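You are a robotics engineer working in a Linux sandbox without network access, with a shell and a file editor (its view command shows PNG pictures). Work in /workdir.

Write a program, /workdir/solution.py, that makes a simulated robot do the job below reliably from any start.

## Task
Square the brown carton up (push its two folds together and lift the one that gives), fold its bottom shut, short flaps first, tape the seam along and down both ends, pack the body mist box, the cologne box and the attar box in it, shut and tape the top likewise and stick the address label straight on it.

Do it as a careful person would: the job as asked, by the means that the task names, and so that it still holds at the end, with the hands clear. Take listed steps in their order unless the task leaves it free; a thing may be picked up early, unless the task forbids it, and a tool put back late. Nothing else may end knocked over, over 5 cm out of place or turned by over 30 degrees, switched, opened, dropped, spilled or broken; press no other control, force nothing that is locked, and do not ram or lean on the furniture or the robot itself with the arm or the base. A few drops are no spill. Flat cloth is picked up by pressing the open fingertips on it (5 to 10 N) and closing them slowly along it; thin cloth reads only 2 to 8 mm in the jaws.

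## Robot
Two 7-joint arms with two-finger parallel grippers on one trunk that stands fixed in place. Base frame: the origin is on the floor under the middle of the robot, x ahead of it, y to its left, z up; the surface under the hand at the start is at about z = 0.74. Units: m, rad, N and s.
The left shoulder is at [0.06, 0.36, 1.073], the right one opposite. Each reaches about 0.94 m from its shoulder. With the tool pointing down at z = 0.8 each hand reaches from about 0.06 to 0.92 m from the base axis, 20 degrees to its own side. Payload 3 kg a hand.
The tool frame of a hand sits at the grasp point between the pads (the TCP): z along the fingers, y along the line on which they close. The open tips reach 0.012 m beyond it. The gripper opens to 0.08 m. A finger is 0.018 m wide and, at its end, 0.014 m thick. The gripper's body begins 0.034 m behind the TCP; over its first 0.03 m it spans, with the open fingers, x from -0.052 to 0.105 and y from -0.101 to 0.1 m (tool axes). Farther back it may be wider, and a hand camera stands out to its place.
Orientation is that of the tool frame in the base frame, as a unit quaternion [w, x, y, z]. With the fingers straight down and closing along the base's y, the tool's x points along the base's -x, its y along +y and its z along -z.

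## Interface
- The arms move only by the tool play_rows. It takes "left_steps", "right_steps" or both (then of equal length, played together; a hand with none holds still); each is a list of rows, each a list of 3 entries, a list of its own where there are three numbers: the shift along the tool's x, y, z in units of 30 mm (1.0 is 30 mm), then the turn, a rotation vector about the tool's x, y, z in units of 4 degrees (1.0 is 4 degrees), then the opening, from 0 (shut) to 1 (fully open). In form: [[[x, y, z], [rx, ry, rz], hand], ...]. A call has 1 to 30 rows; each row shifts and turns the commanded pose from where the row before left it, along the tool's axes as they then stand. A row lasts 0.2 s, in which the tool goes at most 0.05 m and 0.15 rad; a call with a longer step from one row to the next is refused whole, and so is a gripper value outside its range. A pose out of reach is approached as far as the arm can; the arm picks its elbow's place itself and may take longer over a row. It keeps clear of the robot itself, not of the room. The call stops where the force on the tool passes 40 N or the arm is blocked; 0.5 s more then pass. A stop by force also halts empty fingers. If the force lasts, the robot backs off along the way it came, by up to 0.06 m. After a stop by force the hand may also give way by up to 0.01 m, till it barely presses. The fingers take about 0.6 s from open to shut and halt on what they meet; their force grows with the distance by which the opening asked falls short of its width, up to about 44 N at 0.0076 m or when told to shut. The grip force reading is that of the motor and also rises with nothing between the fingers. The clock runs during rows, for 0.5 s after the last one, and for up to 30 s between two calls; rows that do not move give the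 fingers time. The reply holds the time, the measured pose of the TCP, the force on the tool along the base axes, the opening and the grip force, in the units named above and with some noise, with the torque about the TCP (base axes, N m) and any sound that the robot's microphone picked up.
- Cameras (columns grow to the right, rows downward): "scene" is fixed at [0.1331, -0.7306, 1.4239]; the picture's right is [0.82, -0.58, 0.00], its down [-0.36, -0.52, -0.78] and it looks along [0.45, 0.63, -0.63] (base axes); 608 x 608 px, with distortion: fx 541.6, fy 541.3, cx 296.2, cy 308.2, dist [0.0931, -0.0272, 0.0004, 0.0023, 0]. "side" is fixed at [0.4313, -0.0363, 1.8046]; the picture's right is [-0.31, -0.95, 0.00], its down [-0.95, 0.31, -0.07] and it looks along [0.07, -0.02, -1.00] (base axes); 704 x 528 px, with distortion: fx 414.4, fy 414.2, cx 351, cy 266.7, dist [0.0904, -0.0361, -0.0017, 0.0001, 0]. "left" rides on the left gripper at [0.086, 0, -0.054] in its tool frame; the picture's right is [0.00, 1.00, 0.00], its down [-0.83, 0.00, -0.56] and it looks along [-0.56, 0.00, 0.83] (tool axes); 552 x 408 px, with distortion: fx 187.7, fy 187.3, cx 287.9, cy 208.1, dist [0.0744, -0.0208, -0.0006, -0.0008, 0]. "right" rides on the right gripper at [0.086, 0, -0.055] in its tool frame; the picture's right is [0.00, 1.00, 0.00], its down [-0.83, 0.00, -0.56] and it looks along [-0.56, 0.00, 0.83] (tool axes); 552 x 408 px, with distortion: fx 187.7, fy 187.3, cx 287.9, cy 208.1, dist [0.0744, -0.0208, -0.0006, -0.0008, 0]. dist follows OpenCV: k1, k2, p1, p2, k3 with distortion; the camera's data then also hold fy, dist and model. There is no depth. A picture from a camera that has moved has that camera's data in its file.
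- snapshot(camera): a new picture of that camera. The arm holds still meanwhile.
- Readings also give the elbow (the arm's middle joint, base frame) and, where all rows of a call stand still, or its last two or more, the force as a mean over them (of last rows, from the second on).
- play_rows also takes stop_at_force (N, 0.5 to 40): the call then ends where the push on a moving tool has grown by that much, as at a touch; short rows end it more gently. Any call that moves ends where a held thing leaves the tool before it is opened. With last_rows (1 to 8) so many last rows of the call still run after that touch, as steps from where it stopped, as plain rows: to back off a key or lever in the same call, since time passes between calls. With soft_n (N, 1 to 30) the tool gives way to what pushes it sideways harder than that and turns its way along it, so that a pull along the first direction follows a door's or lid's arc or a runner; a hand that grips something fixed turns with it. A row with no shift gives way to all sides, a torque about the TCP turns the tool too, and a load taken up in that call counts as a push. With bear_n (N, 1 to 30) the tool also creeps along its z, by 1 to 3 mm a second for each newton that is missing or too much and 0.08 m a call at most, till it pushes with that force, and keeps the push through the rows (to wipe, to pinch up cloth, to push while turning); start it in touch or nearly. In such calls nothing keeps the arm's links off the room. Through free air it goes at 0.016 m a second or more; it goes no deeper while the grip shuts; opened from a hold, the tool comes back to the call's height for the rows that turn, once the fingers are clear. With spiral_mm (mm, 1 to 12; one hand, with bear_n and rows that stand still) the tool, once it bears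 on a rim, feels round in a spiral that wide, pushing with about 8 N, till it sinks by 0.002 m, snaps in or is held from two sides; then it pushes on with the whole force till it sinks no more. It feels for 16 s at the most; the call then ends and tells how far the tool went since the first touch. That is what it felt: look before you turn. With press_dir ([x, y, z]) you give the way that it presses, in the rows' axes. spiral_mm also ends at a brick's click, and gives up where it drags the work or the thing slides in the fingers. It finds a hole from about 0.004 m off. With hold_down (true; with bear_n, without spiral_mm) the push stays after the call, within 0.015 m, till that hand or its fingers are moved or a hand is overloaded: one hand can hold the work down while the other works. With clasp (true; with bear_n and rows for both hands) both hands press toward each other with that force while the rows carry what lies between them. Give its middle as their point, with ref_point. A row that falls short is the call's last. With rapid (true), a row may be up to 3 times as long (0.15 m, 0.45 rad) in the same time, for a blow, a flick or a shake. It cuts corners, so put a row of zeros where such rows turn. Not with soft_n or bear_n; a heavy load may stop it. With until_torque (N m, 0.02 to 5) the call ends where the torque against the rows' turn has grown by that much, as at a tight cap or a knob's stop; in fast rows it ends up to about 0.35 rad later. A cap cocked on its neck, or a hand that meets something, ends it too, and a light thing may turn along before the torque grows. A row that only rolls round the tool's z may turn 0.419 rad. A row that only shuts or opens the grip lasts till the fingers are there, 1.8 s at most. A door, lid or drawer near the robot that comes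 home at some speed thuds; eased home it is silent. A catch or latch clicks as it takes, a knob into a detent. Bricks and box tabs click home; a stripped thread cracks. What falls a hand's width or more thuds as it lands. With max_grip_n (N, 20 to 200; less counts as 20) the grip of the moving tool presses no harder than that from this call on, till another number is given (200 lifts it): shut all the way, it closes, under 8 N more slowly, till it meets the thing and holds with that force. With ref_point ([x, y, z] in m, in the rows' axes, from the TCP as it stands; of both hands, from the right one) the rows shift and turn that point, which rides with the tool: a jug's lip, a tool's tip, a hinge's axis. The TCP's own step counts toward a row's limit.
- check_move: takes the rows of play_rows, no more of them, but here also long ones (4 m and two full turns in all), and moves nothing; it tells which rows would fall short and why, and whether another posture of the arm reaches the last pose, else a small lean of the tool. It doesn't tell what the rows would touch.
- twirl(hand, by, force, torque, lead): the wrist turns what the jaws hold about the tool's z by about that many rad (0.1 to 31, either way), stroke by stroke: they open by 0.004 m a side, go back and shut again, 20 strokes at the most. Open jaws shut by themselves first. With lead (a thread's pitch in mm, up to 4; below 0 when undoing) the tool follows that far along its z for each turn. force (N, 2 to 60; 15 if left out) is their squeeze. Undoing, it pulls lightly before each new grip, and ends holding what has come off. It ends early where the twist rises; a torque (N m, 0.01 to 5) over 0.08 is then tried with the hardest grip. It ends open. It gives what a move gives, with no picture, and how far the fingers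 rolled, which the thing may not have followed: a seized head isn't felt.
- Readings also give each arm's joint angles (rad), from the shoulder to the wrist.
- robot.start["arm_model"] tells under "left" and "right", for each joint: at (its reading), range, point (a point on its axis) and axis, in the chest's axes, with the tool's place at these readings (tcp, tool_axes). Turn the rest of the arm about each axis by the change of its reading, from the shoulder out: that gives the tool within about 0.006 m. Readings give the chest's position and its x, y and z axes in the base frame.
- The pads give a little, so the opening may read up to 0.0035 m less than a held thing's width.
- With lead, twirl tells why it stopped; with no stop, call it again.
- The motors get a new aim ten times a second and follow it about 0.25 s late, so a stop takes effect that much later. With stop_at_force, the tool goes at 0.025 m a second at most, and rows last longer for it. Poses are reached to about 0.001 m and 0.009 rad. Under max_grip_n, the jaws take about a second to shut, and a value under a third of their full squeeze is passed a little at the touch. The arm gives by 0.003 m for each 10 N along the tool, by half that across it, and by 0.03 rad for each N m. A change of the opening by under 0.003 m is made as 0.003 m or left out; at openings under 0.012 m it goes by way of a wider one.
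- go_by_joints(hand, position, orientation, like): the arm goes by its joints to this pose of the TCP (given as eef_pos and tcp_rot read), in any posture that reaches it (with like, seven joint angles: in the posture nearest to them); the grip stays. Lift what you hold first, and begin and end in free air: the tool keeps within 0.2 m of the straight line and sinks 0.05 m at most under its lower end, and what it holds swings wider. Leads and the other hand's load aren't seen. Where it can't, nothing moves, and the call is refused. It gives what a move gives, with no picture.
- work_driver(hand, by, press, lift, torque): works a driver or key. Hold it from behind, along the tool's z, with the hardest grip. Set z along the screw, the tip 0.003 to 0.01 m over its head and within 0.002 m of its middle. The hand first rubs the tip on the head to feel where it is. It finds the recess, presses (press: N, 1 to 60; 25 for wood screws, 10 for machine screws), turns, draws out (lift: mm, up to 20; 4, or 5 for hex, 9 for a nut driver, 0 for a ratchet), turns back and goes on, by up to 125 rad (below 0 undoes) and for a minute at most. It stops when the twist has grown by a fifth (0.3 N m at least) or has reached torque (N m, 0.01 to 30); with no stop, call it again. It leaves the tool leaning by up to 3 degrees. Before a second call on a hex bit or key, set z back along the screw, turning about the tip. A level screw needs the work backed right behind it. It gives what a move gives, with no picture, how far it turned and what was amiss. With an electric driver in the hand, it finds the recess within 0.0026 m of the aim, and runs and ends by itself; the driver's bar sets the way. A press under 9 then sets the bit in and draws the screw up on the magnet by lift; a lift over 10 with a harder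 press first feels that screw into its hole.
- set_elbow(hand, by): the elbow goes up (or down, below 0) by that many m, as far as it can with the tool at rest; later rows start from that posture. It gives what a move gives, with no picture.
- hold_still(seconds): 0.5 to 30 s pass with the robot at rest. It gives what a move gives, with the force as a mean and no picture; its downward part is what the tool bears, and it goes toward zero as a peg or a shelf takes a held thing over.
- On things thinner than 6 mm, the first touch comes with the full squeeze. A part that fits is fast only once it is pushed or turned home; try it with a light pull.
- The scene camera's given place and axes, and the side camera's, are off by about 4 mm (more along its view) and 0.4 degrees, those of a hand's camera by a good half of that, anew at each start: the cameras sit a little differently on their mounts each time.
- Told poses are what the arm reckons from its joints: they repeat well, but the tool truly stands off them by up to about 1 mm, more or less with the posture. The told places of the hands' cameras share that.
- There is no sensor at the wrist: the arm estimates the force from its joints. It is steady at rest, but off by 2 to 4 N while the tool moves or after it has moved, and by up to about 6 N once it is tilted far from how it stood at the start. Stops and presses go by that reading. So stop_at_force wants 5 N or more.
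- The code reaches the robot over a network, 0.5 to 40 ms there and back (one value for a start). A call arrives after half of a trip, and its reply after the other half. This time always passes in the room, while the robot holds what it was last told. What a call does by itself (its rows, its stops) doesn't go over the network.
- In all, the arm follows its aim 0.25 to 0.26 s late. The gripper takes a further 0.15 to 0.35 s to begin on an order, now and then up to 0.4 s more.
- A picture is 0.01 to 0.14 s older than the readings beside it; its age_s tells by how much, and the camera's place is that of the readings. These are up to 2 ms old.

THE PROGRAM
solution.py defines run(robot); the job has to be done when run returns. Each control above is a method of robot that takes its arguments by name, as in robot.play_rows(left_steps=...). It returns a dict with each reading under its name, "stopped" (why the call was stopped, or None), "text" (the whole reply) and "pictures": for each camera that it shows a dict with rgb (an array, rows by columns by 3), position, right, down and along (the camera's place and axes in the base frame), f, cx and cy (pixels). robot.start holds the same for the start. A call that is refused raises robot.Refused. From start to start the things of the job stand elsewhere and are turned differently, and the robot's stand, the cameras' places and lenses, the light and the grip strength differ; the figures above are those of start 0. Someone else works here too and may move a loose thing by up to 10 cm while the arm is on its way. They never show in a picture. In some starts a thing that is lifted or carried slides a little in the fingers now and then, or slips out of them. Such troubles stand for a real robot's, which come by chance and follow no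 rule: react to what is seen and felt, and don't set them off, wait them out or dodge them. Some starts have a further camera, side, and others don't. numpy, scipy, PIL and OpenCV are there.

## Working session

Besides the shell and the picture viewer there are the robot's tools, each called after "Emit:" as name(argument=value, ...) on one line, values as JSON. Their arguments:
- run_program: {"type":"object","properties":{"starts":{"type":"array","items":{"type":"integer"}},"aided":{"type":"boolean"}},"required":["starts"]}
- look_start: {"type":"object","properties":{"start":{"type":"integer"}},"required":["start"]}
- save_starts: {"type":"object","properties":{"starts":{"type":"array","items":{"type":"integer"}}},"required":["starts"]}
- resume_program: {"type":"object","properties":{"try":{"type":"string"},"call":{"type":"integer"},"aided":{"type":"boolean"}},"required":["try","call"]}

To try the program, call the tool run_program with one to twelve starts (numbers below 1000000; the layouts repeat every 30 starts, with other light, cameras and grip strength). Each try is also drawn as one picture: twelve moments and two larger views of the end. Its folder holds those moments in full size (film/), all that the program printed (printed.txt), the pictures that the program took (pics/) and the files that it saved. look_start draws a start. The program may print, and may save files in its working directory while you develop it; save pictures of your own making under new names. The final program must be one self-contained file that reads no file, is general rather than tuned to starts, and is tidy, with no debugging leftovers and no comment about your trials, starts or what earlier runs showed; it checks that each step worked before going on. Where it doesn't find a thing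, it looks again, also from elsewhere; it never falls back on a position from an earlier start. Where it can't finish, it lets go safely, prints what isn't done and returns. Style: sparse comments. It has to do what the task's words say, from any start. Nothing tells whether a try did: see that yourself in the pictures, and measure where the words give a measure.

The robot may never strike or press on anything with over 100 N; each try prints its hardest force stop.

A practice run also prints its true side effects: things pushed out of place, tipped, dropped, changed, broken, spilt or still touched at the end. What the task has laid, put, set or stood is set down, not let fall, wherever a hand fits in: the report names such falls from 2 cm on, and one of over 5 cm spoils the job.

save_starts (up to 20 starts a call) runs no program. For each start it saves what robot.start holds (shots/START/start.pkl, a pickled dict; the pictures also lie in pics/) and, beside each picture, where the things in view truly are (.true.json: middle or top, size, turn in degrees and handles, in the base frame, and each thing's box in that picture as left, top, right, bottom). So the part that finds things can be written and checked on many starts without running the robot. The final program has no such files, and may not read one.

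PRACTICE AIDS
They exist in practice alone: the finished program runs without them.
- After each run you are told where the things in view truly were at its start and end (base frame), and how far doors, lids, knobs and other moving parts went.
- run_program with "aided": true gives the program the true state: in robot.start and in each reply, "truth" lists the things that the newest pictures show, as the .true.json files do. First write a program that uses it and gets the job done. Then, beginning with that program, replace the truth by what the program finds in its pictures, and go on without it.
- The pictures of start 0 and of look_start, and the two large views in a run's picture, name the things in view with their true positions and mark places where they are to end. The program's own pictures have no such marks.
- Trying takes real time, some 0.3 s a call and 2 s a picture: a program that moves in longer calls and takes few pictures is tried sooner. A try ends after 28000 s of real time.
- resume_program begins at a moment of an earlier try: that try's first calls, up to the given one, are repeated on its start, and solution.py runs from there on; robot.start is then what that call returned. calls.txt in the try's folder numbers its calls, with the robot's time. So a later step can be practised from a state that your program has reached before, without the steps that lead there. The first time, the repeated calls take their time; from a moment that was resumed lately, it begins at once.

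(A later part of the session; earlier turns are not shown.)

```bash
cd /workdir && ls && wc -l src/*
```

```text
__pycache__
bak
dry.sh
ds.sh
e.sh
g.sh
l.sh
mk.sh
old
pics
py.sh
runs
shots
solution.py
src
start0
t.sh
tmp
tools
v.sh
   126 src/a_base.py
   104 src/b_kin.py
   183 src/c_arms.py
   115 src/dev.py
   185 src/e_poses.py
   190 src/f_cam.py
    79 src/g_looks.py
   278 src/h_scene.py
    51 src/i_keys.py
   693 src/j_job.py
  2004 total
```

```bash
cd /workdir && cat src/j_job.py | head -520
```

```text
# ---------------------------------------------------------------- the job

def need(condition, trouble):
    if not condition:
        raise Failed(trouble)


def hands(pair):
    return dict(zip(HANDS, pair))


class Roller:
    """Leads the gun's roller over the carton with a steady push, and learns from the push where both truly are.

    The push twists the gun in the fingers. Weak fingers are pried apart by that, and then bear more, like a soft spring.
    """

    def __init__(self, arms, carton):
        self.arms, self.carton = arms, carton
        self.offsets, self.doubt = np.zeros(3), np.diag([0.004, 0.003, 0.003]) ** 2
        self.point, self.idle, self.slack = UP_FIRST_END[0], None, None
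        self.strength = 0.024 * arms.squeeze(R)

    @staticmethod
    def effect(slope):
        """How the roller's offset along and across the gun, and the carton's along the seam, move the one on the other."""
        return vec((cos(slope), sin(slope), -1), (0, 0, 0), (sin(slope), -cos(slope), 0))

    @staticmethod
    def lever(point):
        return 0.179 * sin(point[3] + 10 - point[2])

    def twist(self, point, force):
        return force * self.lever(point) - 0.28 * cos(point[3] - 10)

    def give(self, point):
        return 0.00025 + 0.033 * self.lever(point) ** 2

    def hand(self, point, force=0.0, clear=0.0):
        """The pose to ask for, so that arm and fingers, yielding to the force, have the roller at the point."""
        t, twist = rolling(*point, 0.00025 * force - clear), self.twist(point, force)
        pry = math.copysign(0.44 * math.log(max(1, abs(twist) / self.strength)), twist)
        bend = turn(Y, deg(0.033 * force * self.lever(point) + pry), t[:3, 3])
        return self.carton @ pose(-self.effect(point[3]) @ self.offsets) @ bend @ t

    def learn(self, point, excess):
        row = vec(cos(point[2]), 0, sin(point[2])) @ self.effect(point[3])
        gain = self.doubt @ row / (row @ self.doubt @ row + (0.0004 + self.give(point)) ** 2)
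        self.offsets += gain * excess
        self.doubt += 0.0006 ** 2 * np.eye(3) - np.outer(gain, row @ self.doubt)

    def lag(self, point):
        roller = apply(self.carton @ rolling(*point) @ inv(GUN_GRIP), ROLLER)
        return roller - apply(self.arms.measured(R) @ inv(self.arms.aim[R]), roller)

    def hop(self, points):
        """Goes without pressing, as round an edge where the roller would catch, and notes the readings in free air."""
        self.arms.move(right=[self.hand(point, clear=clear) for *point, clear in points], speed=0.03, spin=0.25, rest=2)
        self.idle, self.slack = self.arms.force(R), self.lag(points[-1][:4])

    def press(self, point, force):
        """Returns the push: from the force reading, and on a long lever rather from how far the roller lags."""
        arms, give, self.point = self.arms, self.give(point), point
        arms.move(right=self.hand(point, force), speed=0.03, spin=0.25, rest=2)
        need(arms.width(R) > 0.015, "the tape gun slipped out of the fingers")
        push = np.average([self.idle - arms.force(R), (self.lag(point) - self.slack) / give], 0, [0.0007 ** 2, give ** 2])
        push = push @ self.carton[:3, :3] @ vec(cos(point[2]), 0, sin(point[2]))
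        self.learn(point, (push - force) * give - 0.001 * (push < 1.5))
        return push

    def touch(self, point):
        need(any(self.press(point, 2.5) > 1.5 for _ in range(10)), "the roller did not meet the carton")

    def force(self, point):
        """Enough for the tape to stick, and more where the fingers bear it."""
        return max([5] + [force for force in range(6, 11) if abs(self.twist(point, force)) < 0.85 * self.strength])

    def roll(self, points):
        """The tape is heard to rip off its roll as long as it sticks."""
        more, stuck = 1.0, False
        for point in points:
            force = self.force(point)
            while self.press(point, more * force) < force * (0.8 if "rip" in self.arms.heard else 1.1):
                more *= 1.08
                need(more < 1.7, "the roller lost the carton")
            stuck, self.arms.heard = stuck or "rip" in self.arms.heard, ""
        need(stuck, "the tape did not stick")

    def cut(self):
        for point in CUTTING:
            self.press(point, 5)
            if self.arms.heard.endswith("snap"):
                return
        raise Failed("the tape was not cut")

    def leave(self):
        self.arms.move(right=[self.hand(self.point, clear=clear) for clear in (0.005, 0.035)], speed=0.05, spin=0.3)


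class Job:
    """Each step can be begun anew after a failure."""

    def __init__(self, robot):
        self.arms = Arms(robot)
        self.scene = Scene(self.arms)
        self.loose, self.loads, self.homes, self.lost = list(BOXES), {}, {}, []
        self.stands, self.rooms = {}, {}
        self.middle, self.upright, self.aloft = None, False, False

    def steps(self):
        return [("finding the things", self.look), ("squaring the carton up", self.erect),
                ("folding the short bottom flaps", self.fold_short), ("shutting and taping the bottom", self.shut),
                ("turning the carton over", self.turn_over), ("opening the top", self.splay),
                *(("packing the " + name, functools.partial(self.pack, name)) for name in BOXES),
                ("folding the short top flaps", self.fold_short), ("shutting and taping the top", self.shut),
                ("sticking the label on", self.stick_label)]

    def attempt(self, step, tries=6):
        for left in reversed(range(tries)):
            try:
                return step()
            except Failed:
                self.let_go()
                if not left or self.loads:
                    raise

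    def let_go(self):
        for _ in range(4):
            with contextlib.suppress(Failed):
                try:
                    return self.put_down()
                finally:
                    self.back_off()

    def put_down(self):
        arms = self.arms
        if self.aloft:
            drop = min(arms.aim[h][2, 3] for h in HANDS) - TABLE - 0.105
            arms.feel(6, **{h: above(arms.aim[h], -drop) for h in HANDS})
            self.aloft = False
        arms.move(**arms.aim, rest=4)
        for hand, (name, width, _) in list(self.loads.items()):
            if arms.width(hand) < width - 0.007:
                self.lost.append(self.loads.pop(hand)[0])
            else:
                arms.rise(hand, level=TABLE + 0.25 if name in BOXES else 1.15)
                self.put(hand, self.homes[name])

    def back_off(self):
        arms = self.arms
        for hand in HANDS:
            if arms.width(hand) < 0.03 and hand not in self.loads:
                arms.grip([hand], 0.05)
        arms.feel(15, **{h: arms.aim[h] @ shift(z=-0.04) for h in HANDS})
        for hand in R, L:
            try:
                arms.rest(hand)
            except Failed:
                arms.unwind(hand, freely=arms.aim[hand][2, 3] > TABLE + 0.1)
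                raise

    # ------------------------------------------------------------ room to work

    def look(self):
        scene = self.scene
        scene.survey([GUN, "label", "leaflet", "flat carton", *BOXES])
        self.middle = flat_pose(max(0.53, scene.near + 0.12), 0, TABLE + 0.26, -90)
        for stage, beside in ("bottom", None), ("erect", "bottom"), ("pack", None), ("top", "pack"), ("turned", "pack"):
            rim, yaws, keys, body = STAGES[stage]
            near = self.stands.get(beside, self.middle)
            stand = scene.best_stand(rim, yaws, lambda frames: self.fitness(stage, frames) - detours(near, frames))
            way = scene.way(stand, near, carton_shape(rim)) if beside else stand
            self.stands[stage] = stand
            self.rooms[stage] = np.vstack([room_for(stand, keys), moved(stand, body), moved(way, carton_shape(rim))])
        del self.rooms["top"]

    def fitness(self, stage, frames):
        """How well the stage can be worked with the carton in each frame, and the gun and the label be taken."""
        scene, chain = self.scene, self.arms.chains[R]
        scores = [scene.rate(frames, *STAGES[stage][2:])]
        if stage in ("bottom", "top"):
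            at_gun = balls(chain.links(chain.postures(scene.places[GUN] @ GUN_GRIP)[0])[0], GIRTH / 2)
            scores.append([clearance(at_gun, [(t @ ON_SEAM, (0.06, 0.1, 0.25))]) / 0.03 for t in frames])
        if stage == "bottom":
            scores.append(np.maximum(scene.rate(frames, LIFTING), 0.2 * scores[0]))
        if stage == "top":
            at_label = moved(scene.places["label"] @ vec(shift(0.05), pose()) @ LABEL_GRIP, hand_shape(0.04))
            scores.append([clearance(at_label, carton_blocks(t, SPLAYED)[:1]) / 0.02 for t in frames])
        return np.min(scores, 0)

    def settle(self, stage):
        """Carries the open carton by its long flaps, just over the table, to where the stage is worked."""
        arms, scene, goal = self.arms, self.scene, self.stands[stage]
        for _ in range(4):
            scene.measure_carton()
            self.make_room()
            if alike(scene.carton, goal, 0.012, 4) or np.abs(scene.flaps[2:]).max() > 28:
                return
            way = scene.way(scene.carton, goal, carton_shape(goal[2, 3]))
            arms.reach(*scene.carton @ pinching(0.035), grip=0.07)
            need(not arms.feel(8, **hands(scene.carton @ pinching(0))), "the fingers came down on the carton")
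            arms.grip(HANDS, 0, 20)
            need(min(map(arms.width, HANDS)) > 0.001, "the fingers missed the flaps")
            arms.both([t @ pinching(0.008) for t in way] + [goal @ pinching(0)], speed=0.08, spin=0.5, rest=1)
            arms.grip(HANDS, 0.06)
            scene.carton, scene.flaps[2:] = goal, 0
        raise Failed("the carton could not be carried to its place")

    def make_room(self):
        for _ in range(6):
            if not self.attempt(self.park):
                return

    def park(self):
        """Moves aside a box that is in the way, or that the hand could not take for packing. False if there is none."""
        scene = self.scene
        self.find_lost()
        room, later = np.vstack(list(self.rooms.values())), carton_blocks(self.stands["pack"], SPLAYED)
        todo = [name for name in self.loose if clearance(room, [(scene.places[name] @ shift(z=BOX[2]), BOX)]) < 0.015
                or self.best_grip(name, PACKING_GRIPS, scene.blocks(name, "flat carton") + later)[0] < 0.4]
        stuck = [name for name in todo if self.best_grip(name, PARKING_GRIPS, scene.around(*BOXES))[0] < -0.3]
        if stuck:
            self.draw_out(stuck[0])
        elif todo:
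            near = [n for n in self.loose if any(gap(scene.places[n], scene.places[k])[0] < 0.17 for k in todo)]
            name = max(near, key=lambda n: min(0.5, self.best_grip(n, PARKING_GRIPS)[0]) + 0.45 * (n in todo))
            grip = self.take_box(name, PARKING_GRIPS)
            place = above(scene.parking(name, grip, room, later), scene.places[name][2, 3] - TABLE)
            self.put(L, place)
        return bool(todo)

    def draw_out(self, name):
        """Slides a box, with the fingertips on its top, to where the hand has room to take it."""
        arms, scene = self.arms, self.scene
        place, blocks = scene.places[name], scene.around(*BOXES)

        def merit(way):
            end = way[-1] @ inv(way[0]) @ place
            room = clearance(moved(way, hand_shape(0.015)), scene.around(name)) + clearance(moved(end, BOX_SHAPE), blocks)
            return room + min(0, arms.chains[L].postures(way)[1].min()) + scene.on_table(end[None, :2, 3])[0]

        way = max((drawing(place, rot(Z, yaw)[:, 0]) for yaw in range(0, 360, 15)), key=merit)
        arms.reach(above(way[-1], 0.02), grip=0.015)
        self.lost.append(name)
        need(not arms.feel(10, left=way[0]), f"the hand cannot get at the {name}")
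        depth = arms.press({L: way[0]}, {L: -Z}, 6, 0.0004, first=0.004)[L]
        arms.move(above(way[-1], -depth - 0.002), speed=0.04)


    # ------------------------------------------------------------ taking and putting

    def find_lost(self):
        if self.lost:
            if self.scene.carton is not None and GUN not in self.lost:
                self.scene.measure_carton()
            self.scene.survey(self.lost)
            self.arms.rest(*HANDS)
            if GUN in self.lost:
                self.fetch_gun()
            self.lost = []

    def fetch_gun(self):
        """Brings the fallen gun back to its place, in more than one go if it has to be turned over or round."""
        arms, scene, home = self.arms, self.scene, self.homes[GUN]
        for _ in range(5):
            place, blocks = scene.places[GUN], scene.around(GUN)
            if np.less(gap(place, home), (0.04, 0.25)).all():
                return
            goals = [home @ turn(Z, yaw) for yaw in (0, 30, -30, 60, -60, 90)]
            goals.sort(key=lambda goal: clearance(moved([goal, goal @ shift(0.17 * (place[2, 2] < 0))], GUN_SHAPE), blocks) < 0)
            grip, *way = max((fetching(place, goal, camera, lean) for goal in goals for lean in (0, 22) for camera in (-X, X)),
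                             key=lambda way: min(0.5, *scene.rate(way, AT_GUN, blocks=blocks)))
            arms.reach(right=above(grip, 0.05), grip=0.08)
            if self.grasp(R, grip, 0.07, (0.017, 0.036), 200 if place[2, 2] > -0.5 else 20):
                try:
                    arms.move(right=at_height(grip, way[0][2, 3]), speed=0.08)
                    arms.travel(right=way[0])
                    arms.move(right=way[:-1], speed=0.06)
                finally:
                    if arms.width(R) > 0.015:
                        arms.feel(15, right=at_height(arms.aim[R], way[-1][2, 3]))
                    arms.grip([R], 0.08)
            scene.survey([GUN], [R])
        raise Failed("the fallen tape gun could not be brought back")

    def hover(self, name, hands_at):
        """Goes over a thing, and follows it until a look from there agrees with the look before."""
        scene = self.scene
        for _ in range(5):
            place = scene.places[name]
            views = hands_at(place)
            if not scene.see(name, scene.look_from(**views), within=0.13):
                scene.survey([name], list(views))
            elif alike(place, scene.places[name], 0.008, 6):
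                return scene.places[name]
        raise Failed(f"the {name} was not found where it was")

    def best_grip(self, name, grips, blocks=None):
        frames = self.scene.places[name] @ grips
        on_end = self.scene.places[name][2, 3] > TABLE + 0.04
        scores = self.scene.rate(frames, AT_BOX, blocks=blocks or self.scene.around(name)) - 2 * on_end
        best = (np.minimum(scores, 0.7) - 0.004 * np.arange(len(grips)) + 0.05 * (frames[:, 1, 0] - frames[:, 0, 0])).argmax()
        return scores[best], grips[best]

    def grasp(self, hand, goal, opening, widths, force):
        """From over the goal, feels down to it and shuts. Goes up again unless the fingers then hold such a width."""
        arms = self.arms
        arms.move(**{hand: above(goal, 0.035)}, speed=0.05, grip=opening, rest=1)
        if not arms.feel(9, **{hand: goal}):
            arms.grip([hand], max(0, widths[0] - 0.02), force)
            if widths[0] < arms.width(hand) < widths[1]:
                return True
            arms.grip([hand], opening)
        arms.move(**{hand: above(goal, 0.05)}, speed=0.05)
        return False

    def take(self, hand, name, choose_grip, *fingers):
        """Lifts a thing, after a last look from just over it. Returns the grip."""
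        arms = self.arms
        for _ in range(5):
            place = self.hover(name, lambda at: {hand: above(at @ choose_grip(), 0.14)})
            grip = choose_grip()
            arms.reach(**{hand: above(place @ grip, 0.05)}, level=arms.aim[hand][2, 3])
            if self.scene.still_there(name, hand) and self.grasp(hand, place @ grip, *fingers):
                self.loads[hand] = name, arms.width(hand), grip
                self.homes.setdefault(name, place)
                arms.move(**{hand: lifting(place, grip, arms.squeeze(hand))}, speed=0.04, spin=0.5)
                return grip
        raise Failed(f"the {name} could not be taken")

    def take_box(self, name, grips):
        def choose_grip():
            score, grip = self.best_grip(name, grips)
            need(score > -0.3 or grips is PARKING_GRIPS, f"the {name} lies where it cannot be taken for packing")
            return grip

        self.homes.pop(name, None)
        return self.take(L, name, choose_grip, 0.07, (0.031, 0.057), 20)

    def check_load(self, hand):
        name, width, _ = self.loads[hand]
        need(self.arms.width(hand) > width - 0.007, f"the {name} slipped out of the fingers")

    def carry(self, hand, goal):
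        """Carries the hand's load no higher than it takes to clear the other things."""
        arms, name = self.arms, self.loads[hand][0]
        way, shape, blocks = arms.swing(hand, goal), WITH_BOX if name in BOXES else WITH_GUN, self.scene.around(name)
        for level in np.arange(TABLE + 0.1, HIGH + 0.05, 0.035):
            heights = np.linspace(max(level, way[0][2, 3]), max(level, goal[2, 3]), len(way))
            if clearance(moved(list(map(at_height, way, heights)), shape), blocks) > 0.015:
                break
        arms.reach(**{hand: goal}, level=level)
        self.check_load(hand)

    def put(self, hand, place):
        arms, (name, _, grip) = self.arms, self.loads[hand]
        way = lifting(place, grip, arms.squeeze(hand))[::-1]
        self.carry(hand, way[0])
        arms.move(**{hand: way}, speed=0.04, spin=0.5)
        arms.feel(8, **{hand: above(place @ grip, -0.001)})
        self.check_load(hand)
        arms.grip([hand], arms.width(hand) + 0.02)
        self.scene.places[name] = place
        del self.homes[name], self.loads[hand]
        arms.rise(hand, level=TABLE + 0.15)

    # ------------------------------------------------------------ squaring up

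    def look_at_flat(self):
        def hands_at(place):
            middle = place[:3, 3]
            return {h: viewing(np.clip(middle + (-0.04, 0.17 * SIDE[h], 0.36), (0.38, -9, 0), (0.62, 9, 9)),
                               middle + (0.03, 0.03 * SIDE[h], 0), X) for h in HANDS}
        return self.hover("flat carton", hands_at)

    def lay_out(self):
        """Slides the flat carton to where both folds can be reached."""
        arms, scene = self.arms, self.scene
        frames = vec(*(flat_pose(scene.near + x, y, TABLE, yaw)
                       for x, y, yaw in grid((0.1, 0.125, 0.15, 0.18, 0.22), np.arange(-0.25, 0.11, 0.04), (-100, -90, -80))))
        for _ in range(4):
            start = goal = self.look_at_flat()
            scores, score = scene.rate(frames, SQUEEZING, RISING_SHAPE), scene.rate(start, SQUEEZING, RISING_SHAPE)[0]
            if score < 0.5 * scores.max() or abs(yaw_of(start) + 92) > 16:
                goal = frames[np.argmax(scores - detours(start, frames))]
            way = scene.way(start, goal, FLAT_SHAPE)
            self.rooms["flat"] = np.vstack([room_for(goal, SQUEEZING), moved(start if goal is start else way, FLAT_SHAPE)])
            before = arms.last["clock"]
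            self.make_room()
            if goal is start:
                return start if arms.last["clock"] == before else self.look_at_flat()
            options = [shift(y=y) @ turn(Z, yaw) for yaw, y in grid((0, 20, -20, 35, -35), (0, 0.02, -0.02, 0.04, -0.04))
                       if abs(y) + 0.115 * abs(sin(yaw)) < 0.076]
            option = max(options, key=lambda t: min(0.7, scene.rate(way[::4] @ t, DRAGGING).min()))
            over = hands(start @ option @ dragging(0.02))
            arms.reach(**over, grip=0.07, level=TABLE + 0.15)
            arms.press(over, {L: -Z, R: -Z}, 8, 0.0003, first=0.009)
            hold = inv(start) @ vec(arms.aim[L], arms.aim[R])
            arms.both([t @ hold for t in way[1:]], speed=0.06, spin=0.4, rest=1)
            scene.places["flat carton"] = goal
        raise Failed("the flat carton could not be slid clear")

    def squeeze(self):
        """Pushes the flat carton's folds together and lifts the right one."""
        arms, scene = self.arms, self.scene
        flat = self.lay_out()
        arms.reach(*above(flat @ at_folds(0.014), 0.05), level=TABLE + 0.15)
        need(scene.between_hands(flat), "the flat carton was not where it had been")
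        arms.both(above(flat @ at_folds(0.014), 0.02), speed=0.05, grip=0.05)
        need(not arms.feel(12, **hands(above(flat @ at_folds(0.014), 0.003))), "the fingers came down on something")
        arms.both([flat @ at_folds(0.007), flat @ at_folds(0)], speed=0.012, rest=2)
        arms.both(flat @ lifting_fold(5), speed=0.012)
        arms.both([flat @ lifting_fold(angle) for angle in range(10, 26, 5)], speed=0.04, rest=2)
        need((arms.force(R) - arms.force(L)) @ flat[:3, 0] > 9, "the fold did not come up")
        return flat

    def erect(self):
        arms, scene = self.arms, self.scene
        if scene.carton is not None:
            return
        flat = self.squeeze()
        ends = [apply(t, (-0.009, 0, TIP)) for t in lifting_fold(25)]
        slope = deg(math.asin(unit(ends[1] - ends[0])[2]))
        low = flat @ pose((ends[0] + ends[1]) / 2, rot(Y, -slope))
        frames = [above(low, z) for z in (0.025, 0.05, 0.075)]
        frames += [blend(frames[-1], self.middle, min(1, f)) for f in np.arange(1, 16) / 5]
        angles = np.interp(range(18), (0, 7, 10, 17), (28, 38, 55, 100))
        tilts = [(np.interp(a, (25, 55, 100), (8 - slope, 20, 90)), np.interp(a, (25, 55, 100), (20 + slope, 30, 90))) for a in angles]
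        self.aloft = True
        arms.both([frame @ between_folds(a, tilt) for frame, a, tilt in zip(frames, angles, tilts)] + [
            self.middle @ between_folds(OVERBEND)], speed=0.08, spin=0.5)
        line = self.stands["erect"] @ FOLD_LINE
        frames = [self.middle @ turn(X, -roll) for roll in range(10, 91, 10)]
        frames += [blend(frames[-1], above(line, 0.1), f) for f in (0.25, 0.5, 0.75, 1)] + [above(line, 0.02)]
        arms.both([frame @ between_folds(OVERBEND) for frame in frames], speed=0.08, spin=0.5)
        arms.both([line @ between_folds(OVERBEND), line @ between_folds(60, gap_width=0.02)], speed=0.04)
        scene.carton, self.aloft = self.stands["erect"], False
        del scene.places["flat carton"], self.rooms["flat"]
        self.withdraw(turn(X, -90) @ between_folds(90, gap_width=0.1))

    def withdraw(self, pair):
        """Level hands turn down again only where they point across their forearms, lest a wrist lock."""
        self.arms.reach(*above(self.middle, 0.11) @ pair, level=TABLE + 0.37)
        self.arms.rest(*HANDS)

    # ------------------------------------------------------------ folding and taping

    def fold_short(self):
        scene = self.scene
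        for _ in range(4):
            scene.measure_carton()
            if scene.flaps[:2].min() < 62:
                self.push_short()
            elif scene.flaps[2:].min() < -25:
                self.raise_long()
            else:
                return
        raise Failed("the flaps did not stay folded")

    def push_short(self):
        """Bends the short flaps well past shut, since they spring back, and leaves along their arc."""
        arms, scene = self.arms, self.scene
        way = [(-0.02, 0.045), (0.028, 0.032), (0.028, 0), (0.024, -0.02 if self.upright else -0.024),
               (0.04, -0.014), (0.042, 0.004), (0.035, 0.03), (0.02, 0.1)]
        way = [scene.carton @ pushing(*point, tilt=20 * self.upright)
               for point in [(-0.08, 0.02), (-0.06, 0.02), (-0.045, 0.028)] * self.upright + way]
        arms.reach(*way[0], grip=0.08)
        arms.both(way[1:-4], speed=0.04, rest=10)
        arms.both(way[-4:], speed=0.05)
        scene.flaps[:2], scene.skew = 80, 0.0

    def raise_long(self):
        arms, scene = self.arms, self.scene
        arms.reach(*scene.carton @ raising(-65), grip=0.06)
        arms.both([scene.carton @ raising(angle) for angle in range(-55, 16, 10)], speed=0.04, rest=10)
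        arms.both([scene.carton @ raising(angle) for angle in (0, -15, -30, -45)], speed=0.06)
        scene.flaps[2:] = -10

    def shut(self):
        arms, scene = self.arms, self.scene
        self.settle("top" if self.upright else "bottom")
        if scene.flaps[2:].min() < 40:
            self.fold_long()
            scene.measure_carton()
        if scene.flaps[2:].min() < 75 or not scene.is_taped():
            self.hold_seam()
            self.tape()
            need(scene.is_taped(), "the tape does not lie along the seam and down both ends")
        arms.rest(*HANDS)

    def hold_seam(self):
        arms, scene = self.arms, self.scene
        arms.rest(R)
        on_seam = scene.carton @ ON_SEAM
        arms.reach(above(on_seam, 0.055), level=on_seam[2, 3] + 0.1, grip=0.08)
        arms.play({L: [(above(on_seam, z), np.interp(z, (0.005, 0.045), (0.045, 0.08))) for z in np.linspace(0.05, 0, 13)]})
        self.hold(on_seam, 20)
        scene.flaps[:] = 90
        scene.measure_carton([R])

    def fold_long(self):
        """Pushes one long flap after the other shut by its edge; they spring back half way."""
        arms, scene = self.arms, self.scene
        carton = scene.carton

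        def edge(out, first, last):
            return [carton @ on_edge(out, angle) for angle in np.linspace(first, last, 2 + int(abs(last - first) / 12))]

        near, far = np.where(scene.flaps[2:] > 20, scene.flaps[2:], np.minimum(scene.flaps[2:], 0)) - 12
        arms.reach(carton @ ON_SHORT_FLAPS, carton @ shift(y=0.05, z=0.03) @ on_edge(Y, far), grip=0.08)
        arms.move(right=carton @ on_edge(Y, far), speed=0.08)
        arms.move(right=edge(Y, far, 56), speed=0.035, rest=1)
        arms.move([above(arms.aim[L], 0.03), carton @ OVER_NEAR_FLAP], speed=0.1)
        arms.reach(carton @ shift(y=-0.02) @ on_edge(-Y, near), level=carton[2, 3] + 0.1)
        arms.move(right=edge(Y, 56, 88), speed=0.035)
        arms.move(edge(-Y, near, 28), speed=0.035, rest=2)
        arms.move(right=edge(Y, 88, 40) + [carton @ shift(y=0.06, z=0.05) @ on_edge(Y, 40)], speed=0.08)
        arms.move(edge(-Y, 28, 88), speed=0.035, rest=15)
```

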